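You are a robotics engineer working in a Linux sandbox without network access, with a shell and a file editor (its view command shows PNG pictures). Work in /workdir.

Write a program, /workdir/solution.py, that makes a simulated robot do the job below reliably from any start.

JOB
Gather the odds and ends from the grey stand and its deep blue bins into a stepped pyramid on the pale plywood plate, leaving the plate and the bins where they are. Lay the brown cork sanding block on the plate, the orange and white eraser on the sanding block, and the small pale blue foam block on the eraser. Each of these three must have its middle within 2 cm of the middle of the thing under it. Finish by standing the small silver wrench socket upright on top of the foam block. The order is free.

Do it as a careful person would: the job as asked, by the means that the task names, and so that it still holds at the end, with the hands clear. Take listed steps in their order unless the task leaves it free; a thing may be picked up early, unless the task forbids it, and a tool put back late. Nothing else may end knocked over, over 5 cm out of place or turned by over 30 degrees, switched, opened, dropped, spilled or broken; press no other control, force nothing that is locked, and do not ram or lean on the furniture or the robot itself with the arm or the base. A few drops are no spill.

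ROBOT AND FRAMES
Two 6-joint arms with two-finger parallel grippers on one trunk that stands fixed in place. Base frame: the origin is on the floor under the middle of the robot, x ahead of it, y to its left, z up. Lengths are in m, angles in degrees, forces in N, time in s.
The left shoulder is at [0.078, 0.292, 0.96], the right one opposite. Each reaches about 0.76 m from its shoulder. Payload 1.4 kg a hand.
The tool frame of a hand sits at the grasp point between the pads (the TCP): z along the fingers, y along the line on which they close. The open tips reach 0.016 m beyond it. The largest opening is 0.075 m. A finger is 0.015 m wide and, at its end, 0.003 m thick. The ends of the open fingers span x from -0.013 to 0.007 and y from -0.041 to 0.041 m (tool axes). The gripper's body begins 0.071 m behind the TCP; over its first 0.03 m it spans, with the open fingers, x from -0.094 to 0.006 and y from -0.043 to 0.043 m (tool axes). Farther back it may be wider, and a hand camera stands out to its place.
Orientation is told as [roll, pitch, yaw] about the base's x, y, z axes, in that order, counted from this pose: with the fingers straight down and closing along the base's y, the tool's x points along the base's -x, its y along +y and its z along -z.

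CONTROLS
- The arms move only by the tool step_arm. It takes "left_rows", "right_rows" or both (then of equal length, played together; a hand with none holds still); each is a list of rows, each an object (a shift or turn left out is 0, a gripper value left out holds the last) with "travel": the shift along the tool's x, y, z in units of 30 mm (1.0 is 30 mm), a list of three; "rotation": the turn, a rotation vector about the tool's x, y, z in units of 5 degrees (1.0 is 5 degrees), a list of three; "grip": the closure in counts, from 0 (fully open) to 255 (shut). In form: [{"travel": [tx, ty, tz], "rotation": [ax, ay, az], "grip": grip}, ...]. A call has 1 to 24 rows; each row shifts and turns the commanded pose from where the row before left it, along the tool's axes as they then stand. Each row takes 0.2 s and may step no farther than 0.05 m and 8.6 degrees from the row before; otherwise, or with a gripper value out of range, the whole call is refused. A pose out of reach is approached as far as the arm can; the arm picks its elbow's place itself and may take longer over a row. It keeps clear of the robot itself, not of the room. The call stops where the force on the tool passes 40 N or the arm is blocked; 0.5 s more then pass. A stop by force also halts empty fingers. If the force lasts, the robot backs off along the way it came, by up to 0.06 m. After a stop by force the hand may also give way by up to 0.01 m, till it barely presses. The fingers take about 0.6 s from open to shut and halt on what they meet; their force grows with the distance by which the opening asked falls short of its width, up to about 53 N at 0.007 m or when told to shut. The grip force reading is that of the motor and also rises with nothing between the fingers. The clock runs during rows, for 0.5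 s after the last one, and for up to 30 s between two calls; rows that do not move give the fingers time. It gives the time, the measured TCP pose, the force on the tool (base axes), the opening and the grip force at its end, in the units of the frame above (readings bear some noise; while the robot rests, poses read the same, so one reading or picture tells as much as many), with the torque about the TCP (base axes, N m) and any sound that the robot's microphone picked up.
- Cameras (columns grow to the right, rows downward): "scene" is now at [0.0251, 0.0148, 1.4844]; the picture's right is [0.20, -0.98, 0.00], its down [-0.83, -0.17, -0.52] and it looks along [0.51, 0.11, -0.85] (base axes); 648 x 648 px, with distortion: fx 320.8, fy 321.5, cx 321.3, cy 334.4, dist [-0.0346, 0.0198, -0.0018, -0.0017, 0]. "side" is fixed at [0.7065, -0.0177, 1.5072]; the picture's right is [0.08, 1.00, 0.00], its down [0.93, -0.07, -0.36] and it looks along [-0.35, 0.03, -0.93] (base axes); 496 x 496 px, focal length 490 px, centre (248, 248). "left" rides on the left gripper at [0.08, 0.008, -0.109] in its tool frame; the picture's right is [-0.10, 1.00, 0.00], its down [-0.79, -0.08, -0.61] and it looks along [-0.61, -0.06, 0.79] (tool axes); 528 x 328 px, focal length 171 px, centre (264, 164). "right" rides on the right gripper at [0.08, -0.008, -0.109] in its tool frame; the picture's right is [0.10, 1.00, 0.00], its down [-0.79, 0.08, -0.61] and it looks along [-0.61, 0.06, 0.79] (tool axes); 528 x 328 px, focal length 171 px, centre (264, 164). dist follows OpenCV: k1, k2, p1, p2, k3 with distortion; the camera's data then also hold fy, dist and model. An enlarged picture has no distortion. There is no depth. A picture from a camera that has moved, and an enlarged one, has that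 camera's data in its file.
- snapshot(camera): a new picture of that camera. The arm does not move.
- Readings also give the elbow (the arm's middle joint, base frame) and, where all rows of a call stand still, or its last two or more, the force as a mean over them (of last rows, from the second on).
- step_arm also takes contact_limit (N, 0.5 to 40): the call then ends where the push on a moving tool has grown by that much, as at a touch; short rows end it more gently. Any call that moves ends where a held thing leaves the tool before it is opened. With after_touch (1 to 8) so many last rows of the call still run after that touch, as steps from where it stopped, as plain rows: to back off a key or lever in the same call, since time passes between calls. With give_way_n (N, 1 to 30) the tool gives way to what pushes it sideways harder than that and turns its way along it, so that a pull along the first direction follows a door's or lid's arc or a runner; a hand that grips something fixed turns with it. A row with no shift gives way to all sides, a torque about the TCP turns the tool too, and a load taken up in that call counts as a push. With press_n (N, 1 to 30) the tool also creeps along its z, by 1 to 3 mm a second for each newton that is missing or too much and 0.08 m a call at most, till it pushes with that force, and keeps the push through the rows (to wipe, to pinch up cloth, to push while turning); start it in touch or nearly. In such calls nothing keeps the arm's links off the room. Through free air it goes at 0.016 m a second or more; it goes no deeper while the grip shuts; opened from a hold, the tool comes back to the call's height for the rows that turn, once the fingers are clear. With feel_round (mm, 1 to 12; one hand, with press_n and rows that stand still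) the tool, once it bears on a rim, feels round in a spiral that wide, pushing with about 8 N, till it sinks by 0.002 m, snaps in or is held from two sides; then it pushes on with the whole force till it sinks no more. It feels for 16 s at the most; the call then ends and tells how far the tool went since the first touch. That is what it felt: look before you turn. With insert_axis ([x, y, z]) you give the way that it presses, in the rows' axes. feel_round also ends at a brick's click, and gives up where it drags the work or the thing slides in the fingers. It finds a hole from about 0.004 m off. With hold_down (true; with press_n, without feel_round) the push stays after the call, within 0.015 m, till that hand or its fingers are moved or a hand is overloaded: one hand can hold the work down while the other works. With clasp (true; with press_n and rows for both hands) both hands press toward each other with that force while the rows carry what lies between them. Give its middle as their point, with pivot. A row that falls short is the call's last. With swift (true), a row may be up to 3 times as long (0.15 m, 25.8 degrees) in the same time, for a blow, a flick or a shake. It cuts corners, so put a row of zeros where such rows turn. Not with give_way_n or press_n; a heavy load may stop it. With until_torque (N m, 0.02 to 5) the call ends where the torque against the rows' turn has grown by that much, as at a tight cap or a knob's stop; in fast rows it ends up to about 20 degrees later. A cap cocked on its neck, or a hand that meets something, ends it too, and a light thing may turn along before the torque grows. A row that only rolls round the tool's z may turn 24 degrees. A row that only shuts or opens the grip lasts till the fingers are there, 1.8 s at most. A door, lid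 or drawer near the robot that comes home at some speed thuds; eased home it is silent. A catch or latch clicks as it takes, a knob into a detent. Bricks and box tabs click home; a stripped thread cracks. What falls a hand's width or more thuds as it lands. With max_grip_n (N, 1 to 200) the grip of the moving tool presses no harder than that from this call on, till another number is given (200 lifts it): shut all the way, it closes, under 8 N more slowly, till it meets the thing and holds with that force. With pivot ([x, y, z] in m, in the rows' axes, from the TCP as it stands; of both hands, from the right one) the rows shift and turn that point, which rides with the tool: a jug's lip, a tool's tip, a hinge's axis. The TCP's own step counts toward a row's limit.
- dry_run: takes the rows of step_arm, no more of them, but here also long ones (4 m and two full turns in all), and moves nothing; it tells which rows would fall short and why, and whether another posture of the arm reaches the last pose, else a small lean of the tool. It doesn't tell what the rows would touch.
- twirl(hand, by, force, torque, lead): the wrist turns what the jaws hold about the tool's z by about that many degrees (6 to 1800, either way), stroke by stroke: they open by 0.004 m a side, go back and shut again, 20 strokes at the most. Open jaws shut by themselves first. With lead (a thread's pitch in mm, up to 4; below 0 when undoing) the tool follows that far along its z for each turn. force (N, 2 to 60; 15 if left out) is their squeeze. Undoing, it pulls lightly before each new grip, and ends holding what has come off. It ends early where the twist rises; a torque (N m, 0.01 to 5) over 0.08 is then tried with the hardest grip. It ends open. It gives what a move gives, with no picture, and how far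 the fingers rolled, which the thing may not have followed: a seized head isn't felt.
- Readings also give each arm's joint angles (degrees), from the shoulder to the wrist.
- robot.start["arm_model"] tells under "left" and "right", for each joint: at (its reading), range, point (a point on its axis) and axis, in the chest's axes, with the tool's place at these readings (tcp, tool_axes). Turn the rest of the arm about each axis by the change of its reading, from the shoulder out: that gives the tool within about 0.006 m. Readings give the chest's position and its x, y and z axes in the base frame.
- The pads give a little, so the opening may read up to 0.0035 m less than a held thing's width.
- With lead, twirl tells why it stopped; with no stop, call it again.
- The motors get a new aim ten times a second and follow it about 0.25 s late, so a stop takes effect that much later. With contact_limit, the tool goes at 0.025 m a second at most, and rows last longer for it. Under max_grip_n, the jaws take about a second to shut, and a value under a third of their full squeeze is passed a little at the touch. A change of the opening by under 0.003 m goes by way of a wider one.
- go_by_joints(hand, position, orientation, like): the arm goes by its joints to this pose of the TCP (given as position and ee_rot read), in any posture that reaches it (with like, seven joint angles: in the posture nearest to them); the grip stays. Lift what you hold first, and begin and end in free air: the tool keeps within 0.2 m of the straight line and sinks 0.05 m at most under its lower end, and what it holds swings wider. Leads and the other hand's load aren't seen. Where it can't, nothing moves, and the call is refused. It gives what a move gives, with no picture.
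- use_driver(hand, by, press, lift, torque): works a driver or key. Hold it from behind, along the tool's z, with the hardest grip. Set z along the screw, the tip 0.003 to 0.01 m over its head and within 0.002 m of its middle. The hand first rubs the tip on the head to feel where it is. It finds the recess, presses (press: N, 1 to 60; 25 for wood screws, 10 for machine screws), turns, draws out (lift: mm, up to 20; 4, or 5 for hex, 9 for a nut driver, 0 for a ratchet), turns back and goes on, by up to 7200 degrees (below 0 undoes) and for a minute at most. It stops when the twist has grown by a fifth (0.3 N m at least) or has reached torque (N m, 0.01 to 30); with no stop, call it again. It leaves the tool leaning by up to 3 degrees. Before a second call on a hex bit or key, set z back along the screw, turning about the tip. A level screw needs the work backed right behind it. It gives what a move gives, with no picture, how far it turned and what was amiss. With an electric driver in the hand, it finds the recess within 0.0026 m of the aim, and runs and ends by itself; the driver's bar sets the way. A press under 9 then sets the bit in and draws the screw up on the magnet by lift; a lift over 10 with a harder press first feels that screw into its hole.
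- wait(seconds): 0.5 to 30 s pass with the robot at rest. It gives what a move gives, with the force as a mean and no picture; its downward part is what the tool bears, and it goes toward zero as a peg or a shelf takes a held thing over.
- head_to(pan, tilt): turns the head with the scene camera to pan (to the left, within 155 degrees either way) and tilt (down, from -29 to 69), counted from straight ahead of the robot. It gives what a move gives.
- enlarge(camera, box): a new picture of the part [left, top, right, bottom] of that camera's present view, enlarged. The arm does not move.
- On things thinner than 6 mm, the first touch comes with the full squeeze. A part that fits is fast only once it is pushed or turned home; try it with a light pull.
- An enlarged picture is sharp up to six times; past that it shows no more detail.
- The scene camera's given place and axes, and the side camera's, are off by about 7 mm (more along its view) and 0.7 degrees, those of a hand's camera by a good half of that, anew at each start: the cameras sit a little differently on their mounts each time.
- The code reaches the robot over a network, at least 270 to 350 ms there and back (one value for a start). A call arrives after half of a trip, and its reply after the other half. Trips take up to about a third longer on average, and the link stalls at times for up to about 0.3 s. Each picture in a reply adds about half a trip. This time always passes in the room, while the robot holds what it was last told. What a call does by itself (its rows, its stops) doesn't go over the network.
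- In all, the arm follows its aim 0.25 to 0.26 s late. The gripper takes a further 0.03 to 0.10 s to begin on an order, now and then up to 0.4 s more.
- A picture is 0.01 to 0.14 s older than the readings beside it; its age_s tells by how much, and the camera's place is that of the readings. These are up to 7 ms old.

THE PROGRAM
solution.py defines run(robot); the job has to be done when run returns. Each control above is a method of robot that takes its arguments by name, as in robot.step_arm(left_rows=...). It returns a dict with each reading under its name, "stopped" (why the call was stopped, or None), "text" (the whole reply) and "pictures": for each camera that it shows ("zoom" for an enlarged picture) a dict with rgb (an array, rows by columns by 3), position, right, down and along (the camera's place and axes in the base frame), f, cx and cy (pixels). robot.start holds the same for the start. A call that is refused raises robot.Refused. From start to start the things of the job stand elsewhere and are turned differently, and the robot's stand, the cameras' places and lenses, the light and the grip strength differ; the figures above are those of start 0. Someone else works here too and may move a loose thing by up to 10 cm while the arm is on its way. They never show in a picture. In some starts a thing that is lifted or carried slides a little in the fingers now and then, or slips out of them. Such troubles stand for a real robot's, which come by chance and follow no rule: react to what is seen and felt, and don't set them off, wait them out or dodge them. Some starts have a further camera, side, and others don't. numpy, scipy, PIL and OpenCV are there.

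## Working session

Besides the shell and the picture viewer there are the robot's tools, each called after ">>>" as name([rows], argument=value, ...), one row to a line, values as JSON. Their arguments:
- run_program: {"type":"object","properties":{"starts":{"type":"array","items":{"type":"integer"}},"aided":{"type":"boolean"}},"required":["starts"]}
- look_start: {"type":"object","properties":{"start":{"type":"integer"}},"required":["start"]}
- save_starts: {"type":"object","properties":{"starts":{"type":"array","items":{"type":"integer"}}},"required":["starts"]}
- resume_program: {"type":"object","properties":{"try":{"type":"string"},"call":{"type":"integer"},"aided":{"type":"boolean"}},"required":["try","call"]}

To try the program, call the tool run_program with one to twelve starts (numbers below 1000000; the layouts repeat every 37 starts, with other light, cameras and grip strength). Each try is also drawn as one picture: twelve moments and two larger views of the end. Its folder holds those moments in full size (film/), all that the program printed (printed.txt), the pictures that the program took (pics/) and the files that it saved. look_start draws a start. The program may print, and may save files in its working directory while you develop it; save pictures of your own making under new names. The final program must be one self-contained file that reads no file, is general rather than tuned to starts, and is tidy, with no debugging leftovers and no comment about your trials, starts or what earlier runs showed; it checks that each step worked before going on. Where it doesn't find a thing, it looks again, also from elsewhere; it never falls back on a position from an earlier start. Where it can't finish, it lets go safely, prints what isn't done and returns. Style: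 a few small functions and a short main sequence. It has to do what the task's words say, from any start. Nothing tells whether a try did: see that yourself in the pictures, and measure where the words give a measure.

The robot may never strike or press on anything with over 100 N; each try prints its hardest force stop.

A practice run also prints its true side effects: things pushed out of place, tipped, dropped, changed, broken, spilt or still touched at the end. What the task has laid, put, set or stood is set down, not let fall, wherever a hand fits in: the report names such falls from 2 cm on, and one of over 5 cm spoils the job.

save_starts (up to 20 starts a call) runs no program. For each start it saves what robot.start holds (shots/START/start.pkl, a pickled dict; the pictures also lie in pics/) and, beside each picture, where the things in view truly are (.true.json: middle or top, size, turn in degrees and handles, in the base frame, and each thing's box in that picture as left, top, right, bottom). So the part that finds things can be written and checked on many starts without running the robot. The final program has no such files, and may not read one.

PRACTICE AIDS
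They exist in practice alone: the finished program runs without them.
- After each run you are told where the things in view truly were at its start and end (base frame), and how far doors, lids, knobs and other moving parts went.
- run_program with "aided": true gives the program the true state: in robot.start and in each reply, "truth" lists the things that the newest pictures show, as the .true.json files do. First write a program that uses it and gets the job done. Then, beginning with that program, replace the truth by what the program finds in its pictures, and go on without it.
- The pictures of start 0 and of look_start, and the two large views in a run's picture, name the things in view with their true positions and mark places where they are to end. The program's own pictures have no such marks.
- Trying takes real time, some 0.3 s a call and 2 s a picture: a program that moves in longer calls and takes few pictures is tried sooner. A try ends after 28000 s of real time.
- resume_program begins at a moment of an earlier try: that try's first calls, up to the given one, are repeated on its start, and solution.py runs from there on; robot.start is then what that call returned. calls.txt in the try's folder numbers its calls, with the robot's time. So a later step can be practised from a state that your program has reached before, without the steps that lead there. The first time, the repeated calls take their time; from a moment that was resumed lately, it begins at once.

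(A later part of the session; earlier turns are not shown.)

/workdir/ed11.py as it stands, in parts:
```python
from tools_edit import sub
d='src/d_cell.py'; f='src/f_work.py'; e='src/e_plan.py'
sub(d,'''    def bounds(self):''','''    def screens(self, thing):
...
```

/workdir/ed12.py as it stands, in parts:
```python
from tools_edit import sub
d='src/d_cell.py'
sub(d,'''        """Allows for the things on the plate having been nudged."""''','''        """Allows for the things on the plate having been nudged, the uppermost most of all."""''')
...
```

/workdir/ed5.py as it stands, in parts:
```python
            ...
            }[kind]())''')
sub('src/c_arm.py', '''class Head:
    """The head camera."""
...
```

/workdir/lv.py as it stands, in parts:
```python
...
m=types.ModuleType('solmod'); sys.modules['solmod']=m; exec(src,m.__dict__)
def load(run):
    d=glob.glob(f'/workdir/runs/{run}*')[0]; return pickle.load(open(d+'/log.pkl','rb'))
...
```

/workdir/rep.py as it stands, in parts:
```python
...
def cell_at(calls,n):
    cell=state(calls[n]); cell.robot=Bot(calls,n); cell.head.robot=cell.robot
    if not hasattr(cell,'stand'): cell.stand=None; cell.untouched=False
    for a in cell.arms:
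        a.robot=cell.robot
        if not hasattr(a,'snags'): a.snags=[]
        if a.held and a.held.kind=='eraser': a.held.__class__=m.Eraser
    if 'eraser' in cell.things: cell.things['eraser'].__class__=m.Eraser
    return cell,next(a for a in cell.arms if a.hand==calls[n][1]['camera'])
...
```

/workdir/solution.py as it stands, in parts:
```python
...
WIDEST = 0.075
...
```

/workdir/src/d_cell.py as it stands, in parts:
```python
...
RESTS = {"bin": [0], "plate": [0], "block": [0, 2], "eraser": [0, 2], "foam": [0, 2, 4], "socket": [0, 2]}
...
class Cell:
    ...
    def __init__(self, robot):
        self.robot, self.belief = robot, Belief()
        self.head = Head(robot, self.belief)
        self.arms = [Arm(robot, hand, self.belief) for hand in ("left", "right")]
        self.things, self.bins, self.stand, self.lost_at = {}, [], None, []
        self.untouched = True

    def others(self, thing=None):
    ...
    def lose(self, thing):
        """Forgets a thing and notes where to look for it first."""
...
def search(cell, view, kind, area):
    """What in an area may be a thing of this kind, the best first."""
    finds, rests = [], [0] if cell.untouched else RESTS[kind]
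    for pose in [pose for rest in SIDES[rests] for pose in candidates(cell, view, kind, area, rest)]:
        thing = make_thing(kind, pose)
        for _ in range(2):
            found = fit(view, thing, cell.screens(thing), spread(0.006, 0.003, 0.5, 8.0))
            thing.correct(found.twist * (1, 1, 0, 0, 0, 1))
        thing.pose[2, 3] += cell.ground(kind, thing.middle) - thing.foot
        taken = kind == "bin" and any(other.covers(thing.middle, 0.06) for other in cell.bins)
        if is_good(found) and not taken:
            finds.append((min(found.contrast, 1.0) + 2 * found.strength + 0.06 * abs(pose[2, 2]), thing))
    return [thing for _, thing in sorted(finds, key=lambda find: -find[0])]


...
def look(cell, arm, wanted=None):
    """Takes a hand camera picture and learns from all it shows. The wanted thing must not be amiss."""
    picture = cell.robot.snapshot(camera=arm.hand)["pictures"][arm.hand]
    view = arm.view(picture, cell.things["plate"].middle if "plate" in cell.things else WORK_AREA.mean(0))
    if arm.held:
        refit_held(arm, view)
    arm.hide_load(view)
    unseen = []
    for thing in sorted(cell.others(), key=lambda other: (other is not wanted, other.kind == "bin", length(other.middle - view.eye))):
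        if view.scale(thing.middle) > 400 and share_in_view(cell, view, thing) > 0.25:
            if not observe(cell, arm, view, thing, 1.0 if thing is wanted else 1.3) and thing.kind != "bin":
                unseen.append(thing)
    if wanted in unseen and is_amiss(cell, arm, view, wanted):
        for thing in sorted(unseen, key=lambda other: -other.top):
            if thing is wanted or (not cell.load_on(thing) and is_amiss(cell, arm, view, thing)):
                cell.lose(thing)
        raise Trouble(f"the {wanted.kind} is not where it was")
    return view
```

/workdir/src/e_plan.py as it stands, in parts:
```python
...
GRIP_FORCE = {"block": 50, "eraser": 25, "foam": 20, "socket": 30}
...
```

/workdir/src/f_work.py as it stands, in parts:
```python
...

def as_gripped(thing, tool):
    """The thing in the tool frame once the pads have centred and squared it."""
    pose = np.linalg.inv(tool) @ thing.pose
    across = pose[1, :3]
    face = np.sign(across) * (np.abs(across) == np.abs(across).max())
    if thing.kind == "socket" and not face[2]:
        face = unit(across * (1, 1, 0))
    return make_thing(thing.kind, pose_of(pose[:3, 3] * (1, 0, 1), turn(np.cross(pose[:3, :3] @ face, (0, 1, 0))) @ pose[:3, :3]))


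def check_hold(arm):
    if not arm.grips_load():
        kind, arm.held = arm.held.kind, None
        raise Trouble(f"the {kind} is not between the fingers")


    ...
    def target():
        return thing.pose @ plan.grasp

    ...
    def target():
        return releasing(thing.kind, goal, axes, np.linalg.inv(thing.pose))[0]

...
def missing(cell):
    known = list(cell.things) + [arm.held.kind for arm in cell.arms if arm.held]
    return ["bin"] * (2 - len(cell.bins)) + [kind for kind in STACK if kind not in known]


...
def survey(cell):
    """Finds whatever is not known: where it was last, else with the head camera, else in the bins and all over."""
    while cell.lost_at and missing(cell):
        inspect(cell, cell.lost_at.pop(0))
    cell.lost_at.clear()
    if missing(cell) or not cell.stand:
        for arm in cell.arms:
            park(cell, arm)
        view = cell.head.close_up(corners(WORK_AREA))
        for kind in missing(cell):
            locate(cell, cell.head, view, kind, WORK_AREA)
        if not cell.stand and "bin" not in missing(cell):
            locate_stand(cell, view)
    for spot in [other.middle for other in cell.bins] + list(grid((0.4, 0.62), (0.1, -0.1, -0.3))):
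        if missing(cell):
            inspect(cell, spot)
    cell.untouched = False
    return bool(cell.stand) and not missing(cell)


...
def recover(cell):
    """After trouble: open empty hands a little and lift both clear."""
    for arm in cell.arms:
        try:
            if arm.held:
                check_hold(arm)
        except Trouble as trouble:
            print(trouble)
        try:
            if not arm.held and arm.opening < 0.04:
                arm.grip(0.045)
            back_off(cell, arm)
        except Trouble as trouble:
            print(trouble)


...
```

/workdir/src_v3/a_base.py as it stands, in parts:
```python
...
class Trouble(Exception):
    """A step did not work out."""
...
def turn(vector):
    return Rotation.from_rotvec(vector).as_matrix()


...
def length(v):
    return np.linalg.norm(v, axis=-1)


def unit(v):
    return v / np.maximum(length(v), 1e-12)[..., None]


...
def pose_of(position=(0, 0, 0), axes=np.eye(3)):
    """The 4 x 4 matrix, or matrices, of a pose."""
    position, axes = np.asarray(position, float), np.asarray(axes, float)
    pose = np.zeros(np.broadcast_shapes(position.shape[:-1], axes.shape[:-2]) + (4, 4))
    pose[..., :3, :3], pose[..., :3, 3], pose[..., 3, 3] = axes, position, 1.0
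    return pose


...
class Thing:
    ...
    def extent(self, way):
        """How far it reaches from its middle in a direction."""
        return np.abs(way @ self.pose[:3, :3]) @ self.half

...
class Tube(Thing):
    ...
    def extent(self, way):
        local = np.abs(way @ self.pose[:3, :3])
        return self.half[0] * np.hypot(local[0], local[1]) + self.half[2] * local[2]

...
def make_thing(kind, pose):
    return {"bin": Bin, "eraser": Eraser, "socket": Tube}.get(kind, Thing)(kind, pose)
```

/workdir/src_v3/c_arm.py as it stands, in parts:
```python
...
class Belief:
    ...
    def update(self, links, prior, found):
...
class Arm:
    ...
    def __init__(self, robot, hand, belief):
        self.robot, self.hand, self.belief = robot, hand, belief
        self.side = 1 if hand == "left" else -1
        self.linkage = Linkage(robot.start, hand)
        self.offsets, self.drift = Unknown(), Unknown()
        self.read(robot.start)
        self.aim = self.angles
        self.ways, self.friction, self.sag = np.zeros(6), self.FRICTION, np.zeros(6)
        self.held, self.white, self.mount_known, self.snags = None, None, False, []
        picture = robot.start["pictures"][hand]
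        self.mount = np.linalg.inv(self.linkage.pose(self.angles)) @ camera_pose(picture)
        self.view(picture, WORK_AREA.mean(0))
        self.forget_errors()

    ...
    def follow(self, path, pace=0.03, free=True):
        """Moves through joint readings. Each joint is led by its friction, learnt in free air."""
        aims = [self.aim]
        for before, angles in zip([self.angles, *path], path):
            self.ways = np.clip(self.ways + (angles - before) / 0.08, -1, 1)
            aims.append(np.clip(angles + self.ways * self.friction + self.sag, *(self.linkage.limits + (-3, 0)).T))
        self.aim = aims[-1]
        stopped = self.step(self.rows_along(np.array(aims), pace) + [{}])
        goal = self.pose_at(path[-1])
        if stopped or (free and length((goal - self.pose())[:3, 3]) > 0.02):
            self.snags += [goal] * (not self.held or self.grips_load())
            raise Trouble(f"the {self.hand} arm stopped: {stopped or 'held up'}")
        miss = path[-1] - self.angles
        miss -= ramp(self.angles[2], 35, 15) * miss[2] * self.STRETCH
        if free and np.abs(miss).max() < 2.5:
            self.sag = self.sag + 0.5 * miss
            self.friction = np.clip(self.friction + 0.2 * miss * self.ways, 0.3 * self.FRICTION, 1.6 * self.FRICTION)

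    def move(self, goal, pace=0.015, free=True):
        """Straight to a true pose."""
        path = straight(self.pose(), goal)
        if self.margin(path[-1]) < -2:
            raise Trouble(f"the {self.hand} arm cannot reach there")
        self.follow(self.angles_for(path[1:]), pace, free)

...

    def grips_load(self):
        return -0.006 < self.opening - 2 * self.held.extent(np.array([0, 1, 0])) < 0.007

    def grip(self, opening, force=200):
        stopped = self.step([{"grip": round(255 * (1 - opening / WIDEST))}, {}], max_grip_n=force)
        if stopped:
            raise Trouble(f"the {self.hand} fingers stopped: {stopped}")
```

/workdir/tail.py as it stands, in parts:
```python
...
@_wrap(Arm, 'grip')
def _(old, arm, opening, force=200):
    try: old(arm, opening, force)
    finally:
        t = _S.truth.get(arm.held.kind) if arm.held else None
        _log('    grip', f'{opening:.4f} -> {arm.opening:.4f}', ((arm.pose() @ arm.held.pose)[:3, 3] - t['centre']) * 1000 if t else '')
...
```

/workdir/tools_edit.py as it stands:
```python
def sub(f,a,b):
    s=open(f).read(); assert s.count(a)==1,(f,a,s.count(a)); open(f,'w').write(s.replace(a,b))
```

View /workdir/runs/020_start11/film.png

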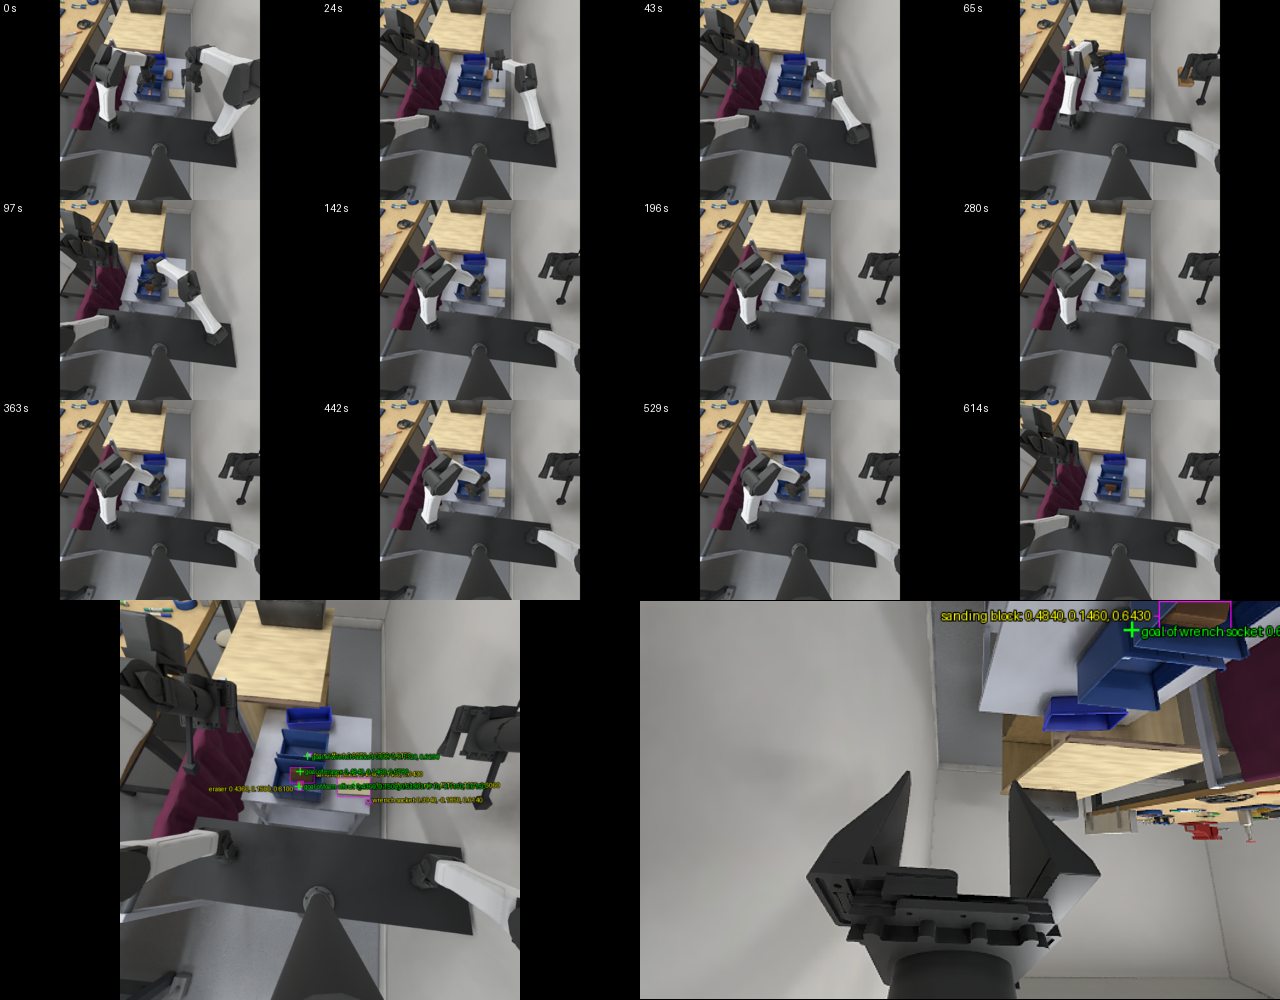

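```bash
cd /workdir && python tru.py 020_start11 19 25 block | cut -c1-200; python - <<'EOF'
import sys; sys.path.insert(0,'/workdir')
from rep import *
np.set_printoptions(precision=3,suppress=True,linewidth=200)
calls,fits=load('020_start11')
cell,arm=cell_at(calls,23); print(arm.held.pose, arm.opening); m.look(cell,arm); print(arm.held.pose, 2*arm.held.extent(np.array([0,1,0])))
for n in (20,21,22,24,25): print(n,calls[n][2]['right_grip_width'],calls[n][2]['right_finger_force'],[t for t in calls[n][2]['truth'] if 'sanding' in t['name']])
EOF
python lv.py 020_start11 19 23; sed -n '/sr2.5/,$p' runs/020_start31/trace.txt | head -3; grep -n "PICK socket" -A22 runs/020_start31/trace.txt | tail -26 | cut -c1-180
```

```text
19 snap b[0. 0. 0.]t0y180  BELIEF(before) b[0. 0. 0.]
20 step b[0. 0. 0.]t1y-178  tcp[664. -18. 637.] F[ 6.  2. -1.] w65
21 step b[0. 0. 0.]t2y-178  tcp[654. -30. 695.] F[ 5.  4. -4.] w65
22 step b[0. 0. 0.]t11y-92  tcp[ 475. -131.  693.] F[ 3.  1. -3.] w65
23 snap b[0. 0. 0.]t11y-92  BELIEF(before) b[0. 0. 0.]
24 step b[0. 0. 0.]t1y-86  tcp[ 482. -137.  690.] F[-5.  1.  1.] w65
25 step b[0. 0. 0.]t11y176  tcp[ 341. -291. 1082.] F[3. 1. 2.] w65
[[-0.722  0.001 -0.691 -0.001]
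 [-0.001  1.     0.002 -0.   ]
 [ 0.691  0.003 -0.722  0.02 ]
 [ 0.     0.     0.     1.   ]] 0.0652
[[-0.738  0.059 -0.673 -0.005]
 [-0.1    0.976  0.195 -0.   ]
 [ 0.668  0.211 -0.714  0.027]
 [ 0.     0.     0.     1.   ]] 0.07731729360879548
20 0.0653 50.6 [{'name': 'sanding block', 'centre': [0.677, -0.019, 0.616], 'size': [0.11, 0.062, 0.03], 'yaw': -178.0, 'tilt': 1, 'foot_top_z': [0.6, 0.631]}]
21 0.0652 50.5 [{'name': 'sanding block', 'centre': [0.667, -0.028, 0.671], 'size': [0.11, 0.062, 0.03], 'yaw': -178.0, 'tilt': 2, 'foot_top_z': [0.654, 0.688]}]
22 0.0652 49.8 [{'name': 'sanding block', 'centre': [0.477, -0.112, 0.675], 'size': [0.11, 0.062, 0.03], 'yaw': -92.0, 'tilt': 11, 'foot_top_z': [0.653, 0.697]}]
24 0.0649 50.3 [{'name': 'sanding block', 'centre': [0.48, -0.117, 0.672], 'size': [0.11, 0.062, 0.03], 'yaw': -86.0, 'tilt': 1, 'foot_top_z': [0.657, 0.688]}]
25 0.0648 49.5 [{'name': 'sanding block', 'centre': [0.357, -0.294, 1.063], 'size': [0.11, 0.062, 0.03], 'yaw': 176.0, 'tilt': 11, 'foot_top_z': [1.041, 1.086]}]
ok [19, 23]
128-[ 99 195.3]     move r 116 miss [ 5.9  3.7 11.3]
129-[100 195.3]   look r z0.805 jump [ 2.5 -2.  -0.7]  foa:0.96/0.68/2 era:0.00/0.00/0 blo:1.00/0.62/1 pla:1.00/0.64/0
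130-[101 195.3]   locate socket True soc:0.92/0.53/1 [649.4 -91.8 614. ] yaw-4 [-2.6 -5.8 -0. ] 140.0
131:[101 195.3] PICK socket right 2.5 y15 p36 r-0 to foam
132-[102 211.3]     move r 139 miss [-2.4 -2.3 -6.7]
133-[103 211.3]   look r z0.676 jump [1.6 2.3 2. ]  soc:0.79/0.53/2 bin:0.91/0.72/1
134-[103 211.3]  plan 2.2 w49 y15 p36 r-0 [-6.9 -2.4 10.2]
135-[104 215.9]     move r 6 miss [ 1.2  0.  -0.5]
136-[105 217.4]     move r 20 miss [ 0.4 -0.5  0.2]
137-[106 217.4]   look r z0.655 jump [ 1.2  0.5 -0.1]  soc:0.86/0.54/1 bin:0.93/0.72/1
138-[107 220.0]     move r 31 miss [-0.9 -0.2 -0.8]
139-[108 220.0]   look r z0.624 jump [ 0.9  1.1 -0.1]  soc:0.73/0.58/1 bin:0.88/0.67/0
140-[109 223.4]    TRUTH moved socket [ 0. -3.  0.] tilt 0
141-[109 223.4]     grip 0.0000 -> 0.0164 
142-[110 224.8]     move r 30 miss [-10.4  -4.2 -17.3]
143-[110 224.8] CRASH Traceback (most recent call last):
144-  File "solution.py", line 1876, in run
145-    try: _run(_Robot(robot))
146-         ~~~~^^^^^^^^^^^^^^^
147-  File "solution.py", line 1755, in run
148-    move_next(cell)
149-    ~~~~~~~~~^^^^^^
150-  File "solution.py", line 1700, in move_next
151-    arm = pick(cell, thing, plan)
152-  File "solution.py", line 1549, in pick
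153-    back_off(cell, arm, 0.03)
```

View /tmp/lv.png

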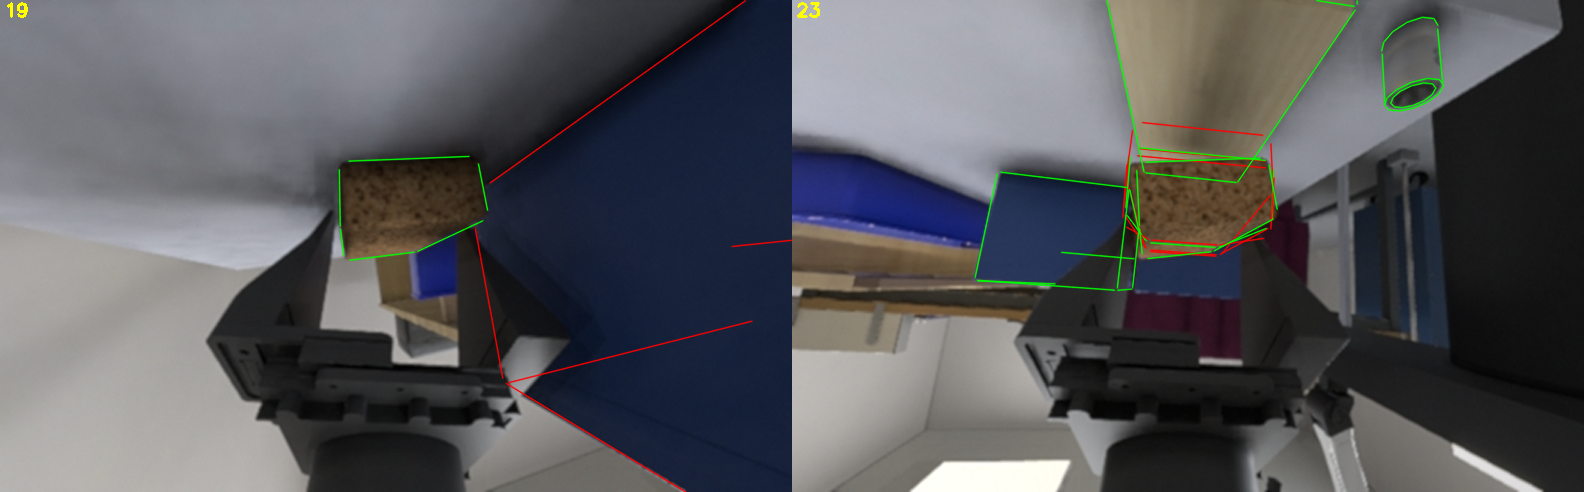

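```bash
cd /workdir && cat t26.py; python t26.py 020_start31 104 110; python t26.py 020_start11 15 22; for d in runs/01[0247]_* runs/020_*; do awk -v d=${d#runs/} '/PICK/{k=$0; sub(/.*PICK /,"",k); split(k,a," ")} / plan /{p=$0; sub(/.* plan /,"",p); split(p,b," ")} /grip 0.0000 ->/{g=$0; sub(/.*-> /,"",g); split(g,c," "); r=b[5]; sub(/r-?/,"",r); printf "%s %s %s roll%s %s\n", a[1], c[1], b[4], r, d}' $d/trace.txt; done | sort > /tmp/g.txt; awk '{printf "%s ", substr($1,1,1) ":" $2*1000 "/" substr($4,5)} END{print ""}' /tmp/g.txt
```

```text
"""python t26.py RUN first last : commanded minus read joint angles"""
import sys
from lv import *
from scipy.spatial.transform import Rotation
np.set_printoptions(precision=2,suppress=True,linewidth=220,floatmode='fixed',sign=' ')
def tool(r,h): return m.pose_of(r[h+'_position'],Rotation.from_euler('xyz',r[h+'_ee_rot'],degrees=True).as_matrix()@m.FINGERS_DOWN)
def series(calls):
    st=calls[0][2]; L={h:m.Linkage(st,h) for h in ('left','right')}; cmd={h:tool(st,h) for h in L}; q={h:L[h].angles(cmd[h]) for h in L}; t=0
    for n,c in enumerate(calls):
        if c[0]!='step_arm': continue
        h='left' if 'left_rows' in c[1] else 'right'; r=c[2]; a0=L[h].angles(cmd[h]); path=[]
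        for row in c[1][h+'_rows']:
            cmd[h]=cmd[h]@m.pose_of(np.array(row.get('travel',(0,0,0)))*.03,m.turn(np.radians(5*np.array(row.get('rotation',(0,0,0.)))))); path.append(L[h].angles(cmd[h]))
        a=L[h].angles(cmd[h]); q1=L[h].angles(tool(r,h)); bad=bool(r['stopped']) or 'out of reach' in r['text']
        yield dict(n=n,h=h,a0=a0,a=a,q0=q[h],q=q1,grip='grip' in c[1][h+'_rows'][0],bad=bad,t=r['t'],t0=t,path=np.array(path),w=r[h+'_grip_width'],L=L[h])
        q[h]=q1; t=r['t']
        if bad: return
if __name__=='__main__':
    calls,_=load(sys.argv[1])
    for s in series(calls):
        if int(sys.argv[2])<=s['n']<=int(sys.argv[3]): print(s['n'],s['h'][0],'G' if s['grip'] else ' ',f"{s['t']-s['t0']:.1f}",'da',(s['a']-s['a0'])[:5],'dq',(s['q']-s['q0'])[:5],'e',(s['a']-s['q'])[:5])
104 r   4.6 da [ 0.33  1.36 -3.14  0.91  0.89] dq [ 0.27  1.41 -2.59  0.54  0.44] e [ 0.22  0.45  0.35 -0.51  0.37]
105 r   1.5 da [ 0.05  3.41 -2.23 -1.44 -0.54] dq [ 0.02  3.26 -2.20 -0.95 -0.14] e [ 0.25  0.60  0.32 -1.00 -0.03]
107 r   2.6 da [ 0.02  8.06 -9.72  2.61 -0.19] dq [ 0.03  7.42 -8.19  0.96  0.06] e [ 0.24  1.23 -1.21  0.66 -0.28]
109 r G 3.4 da [ 0.00  0.00  0.00  0.00  0.00] dq [-0.02  0.70 -0.24 -0.21 -0.49] e [ 0.26  0.53 -0.96  0.87  0.21]
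110 r   1.4 da [-0.03 -7.29  9.15 -1.87 -0.38] dq [-0.02 -5.40  7.47  0.15 -0.06] e [ 0.25 -1.36  0.72 -1.16 -0.11]
15 r   1.9 da [ 0.08  0.96 -2.10  1.68 -0.21] dq [ 0.13  1.31 -2.99  1.43 -0.20] e [ 0.14  0.87 -0.52  0.21 -0.53]
16 r   1.6 da [ 0.35  6.09 -5.93  0.06 -0.36] dq [ 0.39  6.00 -5.80 -0.20 -0.44] e [ 0.10  0.96 -0.65  0.48 -0.45]
18 r   2.7 da [  0.11   8.43 -10.04   1.76  -0.09] dq [  0.06   8.89 -11.09   2.23  -0.21] e [ 0.15  0.50  0.40  0.01 -0.33]
20 r G 2.6 da [ 0.00  0.00  0.00  0.00  0.00] dq [ 0.06  0.34 -0.63 -0.04 -0.05] e [ 0.09  0.15  1.03  0.05 -0.28]
21 r   2.3 da [ -0.92 -18.56  19.01  -1.46   0.99] dq [ -0.67 -16.66  19.77  -0.81   0.23] e [-0.17 -1.75  0.27 -0.60  0.47]
22 r   3.7 da [-12.29 -23.02  46.42  14.32  46.08] dq [-12.18 -23.65  46.53  13.29  45.77] e [-0.27 -1.12  0.16  0.42  0.78]
b:60.9/0 b:61/0 b:61/0 b:61.1/0 b:61.1/0 b:61.1/0 b:61.1/0 b:61.1/0 b:61.2/0 b:61.2/0 b:61.2/0 b:61.2/0 b:61.2/0 b:61.3/0 b:61.3/3 b:61.3/0 b:61.3/3 b:61.3/0 b:61.3/0 b:61.4/0 b:61.4/0 b:61.4/0 b:61.4/0 b:61.4/0 b:61.6/0 b:61.6/3 b:61.6/3 b:61.7/3 b:61.8/3 b:62.1/3 b:62.2/3 b:63.4/9 b:63.8/6 b:64.7/9 b:65.1/12 b:65.3/12 e:0/0 e:0/6 e:0/6 e:0/0 e:0/0 e:0.1/0 e:0.2/0 e:21/0 e:21.1/0 e:21.1/0 e:21.2/6 e:21.2/0 e:21.2/0 e:21.2/0 e:21.2/0 e:21.2/0 e:21.3/0 e:21.3/0 e:21.3/0 e:21.3/0 e:21.4/0 e:21.4/0 e:21.4/0 e:21.4/0 e:21.4/0 e:21.4/0 e:21.4/0 e:21.4/0 e:21.5/0 e:21.5/0 e:21.5/0 e:21.5/3 e:21.5/0 e:21.5/0 e:21.5/0 e:21.5/0 e:21.5/0 e:21.6/6 e:21.7/9 e:21.8/9 e:22.3/9 e:60.9/0 e:60.9/0 e:61.2/0 e:61.3/3 e:61.3/0 e:61.4/0 e:61.5/3 f:0/9 f:0.1/9 f:0.2/0 f:0.2/0 f:21.6/0 f:24.4/0 f:24.8/0 f:24.9/3 f:34.1/3 f:34.2/0 f:34.3/0 f:34.3/0 f:34.3/0 f:34.3/0 f:34.4/0 f:34.4/0 f:34.4/0 f:34.4/0 f:34.4/0 f:34.4/0 f:34.4/0 f:34.4/0 f:34.5/0 f:34.5/0 f:34.5/0 f:34.5/0 f:34.6/0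 f:34.6/0 f:34.6/0 f:34.6/0 f:34.6/0 f:34.6/3 f:34.6/0 f:34.6/0 f:34.7/3 f:34.7/0 f:34.7/0 f:34.7/0 f:34.7/0 f:34.8/0 f:34.9/0 f:34.9/3 f:35/0 s:0/0 s:16.1/0 s:16.1/0 s:16.2/0 s:16.3/0 s:16.3/0 s:16.4/0 s:16.4/0 s:16.5/0 s:16.5/0 s:16.5/0 s:16.6/0 s:17.6/0 s:17.6/0 s:17.7/0 s:17.7/0 s:17.7/0 s:18.1/0 s:18.1/0 s:18.1/0 s:18.2/0 s:18.2/0 s:18.3/0 s:18.4/0 s:18.5/0 s:18.5/0 s:18.5/0 s:18.6/0 s:18.6/0 s:18.7/0 s:18.8/0 s:18.8/0 s:18.8/0 s:26.5/0 
```

```bash
cd /workdir && cat > ed13.py <<'EOF'
from tools_edit import sub
c='src/c_arm.py'; f='src/f_work.py'
sub(c,'''length((goal - self.pose())[:3, 3]) > 0.02):
            self.snags += [goal] * (not self.held or self.grips_load())
''','''length((goal - self.pose())[:3, 3]) > 0.03):
            if not self.has_lost_load():
                self.snags.append(goal)
''')
sub(c,'''    def grips_load(self):
        return -0.006 < self.opening - 2 * self.held.extent(np.array([0, 1, 0])) < 0.007
''','''    def has_lost_load(self):
        return self.held is not None and self.opening < self.held.half.min()
''')
sub(f,'''def as_gripped(thing, tool):
    """The thing in the tool frame once the pads have centred and squared it."""
    pose = np.linalg.inv(tool) @ thing.pose
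    across = pose[1, :3]
    face = np.sign(across) * (np.abs(across) == np.abs(across).max())
    if thing.kind == "socket" and not face[2]:
        face = unit(across * (1, 1, 0))
    return make_thing(thing.kind, pose_of(pose[:3, 3] * (1, 0, 1), turn(np.cross(pose[:3, :3] @ face, (0, 1, 0))) @ pose[:3, :3]))


def check_hold(arm):
    if not arm.grips_load():
        kind, arm.held = arm.held.kind, None
        raise Trouble(f"the {kind} is not between the fingers")
''','''def close_on(arm, thing, opening):
    """Shuts the fingers, which centre and square the thing. If they stay wider than it is, it sits askew."""
    arm.grip(0.0, GRIP_FORCE[thing.kind])
    pose, up = np.linalg.inv(arm.pose()) @ thing.pose, arm.pose()[2, :3]
    face = np.sign(pose[1, :3]) * (np.abs(pose[1, :3]) == np.abs(pose[1, :3]).max())
    if thing.kind == "socket" and not face[2]:
        face = unit(pose[1, :3] * (1, 1, 0))
    excess = arm.opening - 2 * thing.extent(thing.pose[:3, :3] @ face)
    if abs(excess) > 0.006:
        arm.grip(opening)
        raise Trouble(f"the fingers did not close on the {thing.kind}")
    squaring = np.cross(pose[:3, :3] @ face, (0, 1, 0))
    axes = turn(squaring if excess < 0.0005 else up * (squaring @ up)) @ pose[:3, :3]
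    arm.held = make_thing(thing.kind, pose_of(pose[:3, 3] * (1, 0, 1), axes))


def check_hold(arm):
    if arm.has_lost_load():
        kind, arm.held = arm.held.kind, None
        raise Trouble(f"the {kind} has slipped out of the fingers")
''')
EOF
python ed13.py; grep -n "def pick" -A26 src/f_work.py; sed -n '/foam is not where/,/fr4.6/p' runs/020_start20/trace.txt | head -60 | cut -c1-190
```

```text
138:def pick(cell, thing, plan):
139-    arm = plan.arm
140-
141-    def target():
142-        return thing.pose @ plan.grasp
143-
144-    descend(cell, arm, target, [(0.06, thing), (grip_depth(thing) + 0.011, thing)])
145-    arm.move(target(), 0.01, free=False)
146-    look(cell, arm, thing)
147-    arm.settle(target(), 0.0025, free=False)
148-    if length((arm.pose() - target())[:3, 3]) > 0.007:
149-        arm.snags.append(target())
150-        raise Trouble(f"the fingers did not get round the {thing.kind}")
151-    cell.forget(thing)
152-    try:
153-        arm.grip(0.0, GRIP_FORCE[thing.kind])
154-    finally:
155-        arm.held = as_gripped(thing, arm.pose())
156-    check_hold(arm)
157-    back_off(cell, arm, 0.03)
158-    return arm
159-
160-
161-def hover_to_release(cell, arm, goal):
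162-    """Carries the held thing over the goal and looks. Gives how it is to lie and how far to open."""
163-    kind, width = arm.held.kind, arm.opening
164-    for attempt in range(3):
[ 58 105.8] TROUBLE the foam is not where it was
[ 59 108.5]     move l 55 miss [2.4 0.8 2.4]
[ 59 108.5] INSPECT [504.3 246.3 662.5] ['foam']
[ 60 110.9]     move l 94 miss [-1.4  1.9  0.7]
[ 61 110.9]   look l z0.801 jump [0.2 0.6 2.7]  bin:0.66/0.73/0 bin:1.00/0.73/2
[ 62 110.9]   locate foam True foa:0.90/0.50/0 [505.1 322.5 616.5] yaw-177 [-3.9 -0.5  1.5] -177.0
[ 62 110.9] PICK foam left 4.5 y-91 p-28 r-0 to eraser
[ 63 117.5]     move l 118 miss [-1.8  0.7  0.9]
[ 64 117.5]   look l z0.773 jump [-0.1  1.4 -0.1]  foa:0.95/0.56/1 bin:0.91/0.67/1 bin:0.94/0.65/1
[ 64 117.5]  plan 4.5 w65 y-91 p-28 r0 [ 0.  14.9 -0.6]
[ 65 121.8]     move l 82 miss [ 0.8 -1.3 -1.5]
[ 66 121.8]   look l z0.690 jump [-0.8  0.5 -0.1]  foa:0.93/0.58/0 bin:0.82/0.68/0
[ 67 124.0]     move l 31 miss [ 3.5 -1.4  0.6]
[ 68 124.0]   look l z0.660 jump [-0.1  0.1 -0.5]  foa:0.95/0.58/0 bin:0.86/0.67/0
[ 69 126.0]     move l 4 miss [-2.1 -0.1 -1.4]
[ 70 127.5]     move l 3 miss [ 2.9 -1.1  2.5]
[ 71 128.7]     move l 4 miss [ 2.4 -0.1  2. ]
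[ 72 130.0]     move l 3 miss [-1.8  0.7 -0.8]
[ 73 132.0]     move l 27 miss [-0.4  0.1  0. ]
[ 74 132.0]   look l z0.631 jump [-0.4 -0.7  0.3]  foa:1.00/0.59/0
[ 75 135.5]    TRUTH moved foam [2. 0. 0.] tilt 0
[ 75 135.5]     grip 0.0000 -> 0.0347 
[ 76 137.8]     move l 65 miss [-0.5  0.3 -1.6]
[ 76 137.8] PLACE foam
[ 78 144.8]     move l 458 miss [-3.2  1.3 -5. ]
[ 79 144.8]   look l z0.709 jump [ 0.2 -0.5  1. ] held [ 4.9 -7.6] -1.2 foa:1.00/0.44/0 foa:1.00/0.33/14 foa:0.99/0.45/11 foa:1.00/0.22/3 foa:1.00/0.69/2 era:0.96/0.57/0 blo:1.00/0.69/1 bin:
[ 80 146.8]     move l 14 miss [-0.5  3.2 -0.8]
[ 81 146.8]   look l z0.713 jump [-0.5  0.6  0.2] held [ 0.5 -0.5] -0.1 foa:1.00/0.71/0 foa:0.99/0.72/22 foa:0.99/0.71/14 foa:0.88/0.26/5 foa:1.00/0.71/1 era:0.93/0.61/1 blo:1.00/0.71/1 soc:
[ 82 148.9]     move l 3 miss [ 0.3 -0.4  1.5]
[ 83 150.5]     move l 36 miss [ 2.1 -2.1  1.4]
[ 84 150.5]   look l z0.680 jump [-0.4 -0.2  0.2] held [ 0.2 -0.5] -0.3 foa:1.00/0.71/0 foa:1.00/0.72/24 foa:0.99/0.71/15 foa:0.98/0.38/6 foa:0.99/0.72/0 era:0.95/0.64/0 blo:0.97/0.68/0 pla:
[ 85 152.6]     move l 3 miss [-1.4  4.5 -3.5]
[ 86 153.8]     move l 6 miss [0.1 0.4 1.5]
[ 87 156.1]     move l 14 miss [ 1.5 -2.9  1.6]
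[ 88 157.6]     grip 0.0647 -> 0.0645 [-95.4 -25.5  55.3]
[ 89 159.6]     move l 50 miss [ 1.  -1.4 -0.6]
[ 90 159.6]   look l z0.718 jump [0.9 0.  0.7]  foa:0.00/0.00/0 era:0.82/0.53/1 blo:1.00/0.69/0 soc:0.59/0.67/1 bin:0.69/0.47/0 foa:0.00/0.00/0
[ 90 159.6] TROUBLE the foam is not where it was
[ 90 159.6] INSPECT [ 406.7 -118.6  665.3] ['foam']
[ 91 164.0]     move l 95 miss [1.9 1.3 3.2]
[ 92 164.0]   look l z0.805 jump [-0.1 -0.8  0.7]  era:0.70/0.73/2 blo:0.99/0.55/0 pla:0.99/0.63/1 soc:0.57/0.29/2 bin:0.97/0.72/1
[ 93 164.0]   locate foam True foa:0.94/0.48/0 [496.3 -98.2 612.5] yaw104 [-5.7 -4.2  0.5] -77.0
[ 93 164.0] PICK foam right 4.6 y18 p32 r-3 to eraser
[ 94 174.8]     move l 479 miss [-4.4 -1.1  3.3]
[ 95 176.3]     grip 0.0490 -> 0.0492 
[ 96 181.0]     move r 470 miss [ 0.6  3.2 -1.2]
[ 97 181.0]   look r z0.682 jump [ 6.6 12.5  0.4]  foa:0.97/0.54/4 era:0.87/0.65/3 blo:1.00/0.73/0 soc:0.72/0.54/0 bin:0.66/0.51/1
[ 98 183.2]     move r 11 miss [-0.5 -2.1 -1.6]
[ 99 183.2]   look r z0.682 jump [ 0.9 -1.4 -0.2]  foa:0.96/0.54/2 era:0.00/0.00/0 blo:1.00/0.70/0 soc:0.69/0.54/1 bin:0.68/0.49/1
[ 99 183.2]  plan 4.5 w49 y19 p32 r0 [-0.5 11.1 -7.6]
[100 185.8]     move r 30 miss [-1.1 -4.7 -1. ]
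[101 185.8]   look r z0.651 jump [-0.3 -0.3  0.7]  foa:0.96/0.55/1 era:0.88/0.63/1 blo:1.00/0.71/1 soc:0.77/0.59/1 bin:0.56/0.45/0
[102 187.7]     move r 4 miss [-0.6 -2.2 -1.3]
[103 188.9]     move r 3 miss [-0.8 -0.5 -0.9]
[104 190.8]     move r 26 miss [ 0.5  2.6 -0.1]
[105 190.8]   look r z0.624 jump [-1.7  2.3  1. ]  foa:0.97/0.62/2 era:0.94/0.54/5 bin:0.00/0.00/0
[106 193.5]     grip 0.0000 -> 0.0346 
[107 195.4]     move r 50 miss [-1.   2.7 -3.1]
[107 195.4] PLACE foam
[108 200.9]     move r 101 miss [ 0.7  0.3 -0.1]
```

```bash
cd /workdir && python lv.py 020_start20 74 79 84 90 && python tru.py 020_start20 74 90 foam | cut -c1-170
```

```text
ok [74, 79, 84, 90]
74 snap f[ 99. 433. -12.]t0y-177  BELIEF(before) f[101. 439. -11.]
75 step f[101. 433. -12.]t0y178  tcp[511. 324. 629.] F[-1. -0.  2.] w35
76 step f[ 99. 434.  51.]t1y178  tcp[510. 324. 692.] F[ 4. -1. -3.] w35
77 step f[  0.   4. 110.]t89y-79  tcp[ 389. -114.  738.] F[-1.  6.  1.] w35
78 step f[ 1.  1. 80.]t89y-79  tcp[ 390. -118.  709.] F[-1.  4.  3.] w35
79 snap f[ 1.  1. 80.]t89y-79  BELIEF(before) f[-4. -0. 81.]
80 step f[12.  3. 85.]t88y-77  tcp[ 402. -114.  714.] F[-2.  3.  1.] w35
81 snap f[12.  3. 85.]t88y-77  BELIEF(before) f[ 1.  1. 85.]
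82 step f[15.  2. 87.]t89y-75  tcp[ 403. -117.  715.] F[-1.  5.  2.] w35
83 step f[15.  0. 53.]t89y-75  tcp[ 405. -119.  681.] F[-2.  6.  3.] w35
84 snap f[15.  0. 53.]t89y-75  BELIEF(before) f[ 3. -4. 52.]
85 step f[12.  7. 47.]t88y-75  tcp[ 402. -112.  676.] F[ 1. -4. -4.] w35
86 step f[14.  3. 52.]t88y-75  tcp[ 404. -116.  681.] F[ 0.  0. -2.] w35
87 step f[15. -1. 41.]t88y-75  tcp[ 406. -120.  669.] F[-1.  3.  2.] w35
88 step f[ 92.  16. -15.]t90y-77  tcp[ 406. -120.  669.] F[-1.  1.  1.] w64
89 step f[ 92.  16. -15.]t90y-77  tcp[ 406. -122.  718.] F[ 0. -1. -1.] w64
90 snap f[ 92.  16. -15.]t90y-77  BELIEF(before) f[ 3. -4. 38.]
```

View /tmp/lv.png

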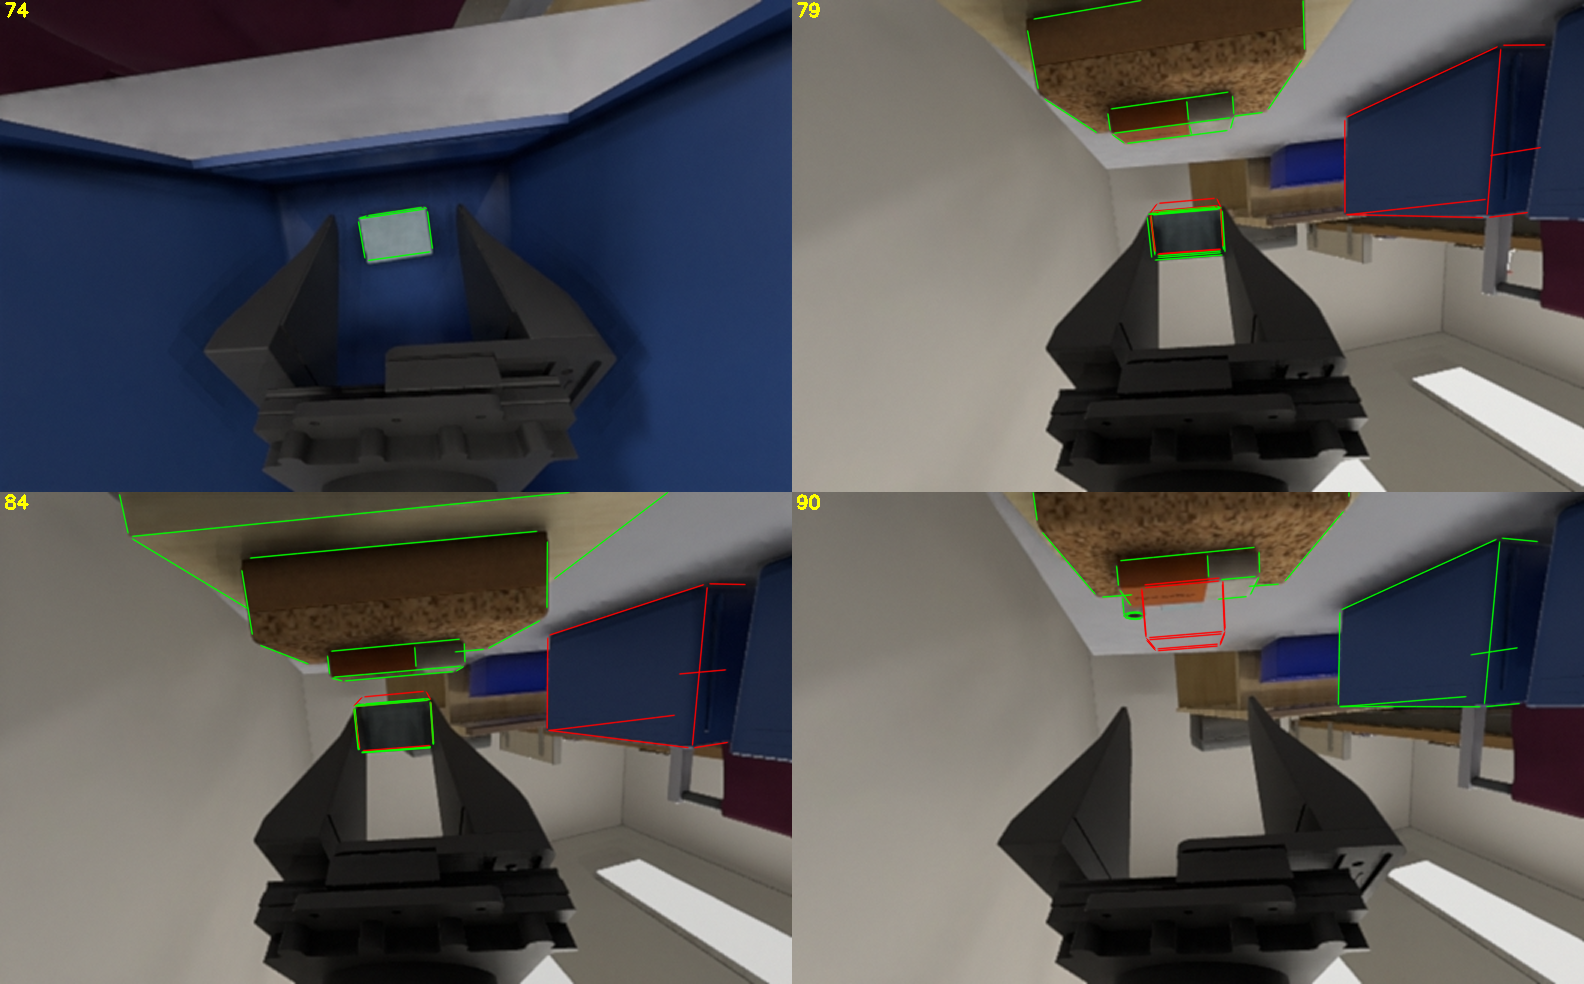

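```bash
cd /workdir && python - <<'EOF'
import glob,pickle,numpy as np
from lv import *
NM={'sanding block':'block','eraser':'eraser','foam offcut':'foam','wrench socket':'socket'}
for d in sorted(glob.glob('runs/01[0-7]_*')+glob.glob('runs/020_*')):
    try: calls,_=pickle.load(open(d+'/log.pkl','rb'))
    except Exception as e: continue
    w={'left':None,'right':None}; out=[]
    for n,c in enumerate(calls):
        if c[0]!='step_arm': continue
        h='left' if 'left_rows' in c[1] else 'right'; r=c[2]; rows=c[1][h+'_rows']
        if 'grip' in rows[0]: w[h]=r[h+'_grip_width'] if rows[0]['grip']==255 and r[h+'_grip_width']>.01 else None
        elif w[h] and (r[h+'_grip_width']<w[h]-.005 or r['stopped']):
            T=[f"{NM[t['name']]}:{t['centre'][2]:.3f}/t{t.get('tilt')}" for t in r.get('truth') or [] if t['name'] in NM]
            out.append(f"{n} w{w[h]*1000:.0f}->{r[h+'_grip_width']*1000:.0f} z{r[h+'_position'][2]:.3f} {r['stopped']} {T}"); w[h]=None
    if out: print(d[5:],*out,sep='\n    ')
EOF
grep -l "" runs/01[0-7]_*/trace.txt runs/020_*/trace.txt | wc -l
```

```text
014_start19
    69 w21->0 z0.704 stopped in row 7 (left hand): the held thing left the tool; the commanded pose is now the measured one ['block:0.627/t0', 'eraser:0.610/t0', 'foam:0.615/t0', 'socket:0.614/t0']
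014_start20
    85 w22->0 z0.707 stopped in row 7 (left hand): the held thing left the tool; the commanded pose is now the measured one ['block:0.627/t0', 'eraser:0.610/t180', 'foam:0.615/t0', 'socket:0.614/t0']
014_start22
    61 w21->0 z0.676 stopped in row 5 (left hand): the held thing left the tool; the commanded pose is now the measured one ['block:0.627/t0', 'eraser:0.610/t0', 'foam:0.615/t0', 'socket:0.614/t0']
39
```

```bash
cd /workdir && cat > ed14.py <<'EOF'
from tools_edit import sub
c='src/c_arm.py'; f='src/f_work.py'; d='src/d_cell.py'
sub(f,'''    try:
        arm.grip(0.0, GRIP_FORCE[thing.kind])
    finally:
        arm.held = as_gripped(thing, arm.pose())
    check_hold(arm)
''','''    close_on(arm, thing)
''')
sub(f,'def close_on(arm, thing, opening):','def close_on(arm, thing):')
sub(f,'''        arm.grip(opening)
        raise Trouble(f"the fingers did not close''','''        raise Trouble(f"the fingers did not close''')
sub(f,'''    arm.move(target(), 0.01, free=False)
    look(cell, arm, thing)
''','''    cell.handled.add(thing.kind)
    arm.move(target(), 0.01, free=False)
    look(cell, arm, thing)
''')
sub(f,'''    cell.lose(thing)
    for pose in (start''','''    cell.lose(thing)
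    cell.handled.add(thing.kind)
    for pose in (start''')
sub(f,'    cell.untouched = False\n','    cell.handled.update(missing(cell))\n')
sub(d,'        self.untouched = True\n','        self.handled = set()  # kinds that may have fallen on another side\n')
sub(d,'[0] if cell.untouched else RESTS[kind]','RESTS[kind] if kind in cell.handled else [0]')
sub(f,'''            if not arm.held and arm.opening < 0.04:
                arm.grip(0.045)
''','''            if arm.shut and not arm.held:
                arm.grip(min(arm.opening + 0.02, WIDEST))
''')
sub(c,'self.held, self.white, self.mount_known, self.snags = None, None, False, []','self.held, self.shut, self.white, self.mount_known, self.snags = None, False, None, False, []')
sub(c,'''force=200):
''','''force=200):
        self.shut = opening == 0
''')
sub('rep.py',"cell.untouched=False","cell.untouched=False\n    if not hasattr(cell,'handled'): cell.handled=set()")
EOF
python ed14.py && ./build.sh && grep -n "grips_load\|as_gripped\|untouched" src/*.py tail.py; python -m pyflakes solution.py 2>&1 | head
```

```text
1883 solution.py
python3.13: No module named pyflakes
```

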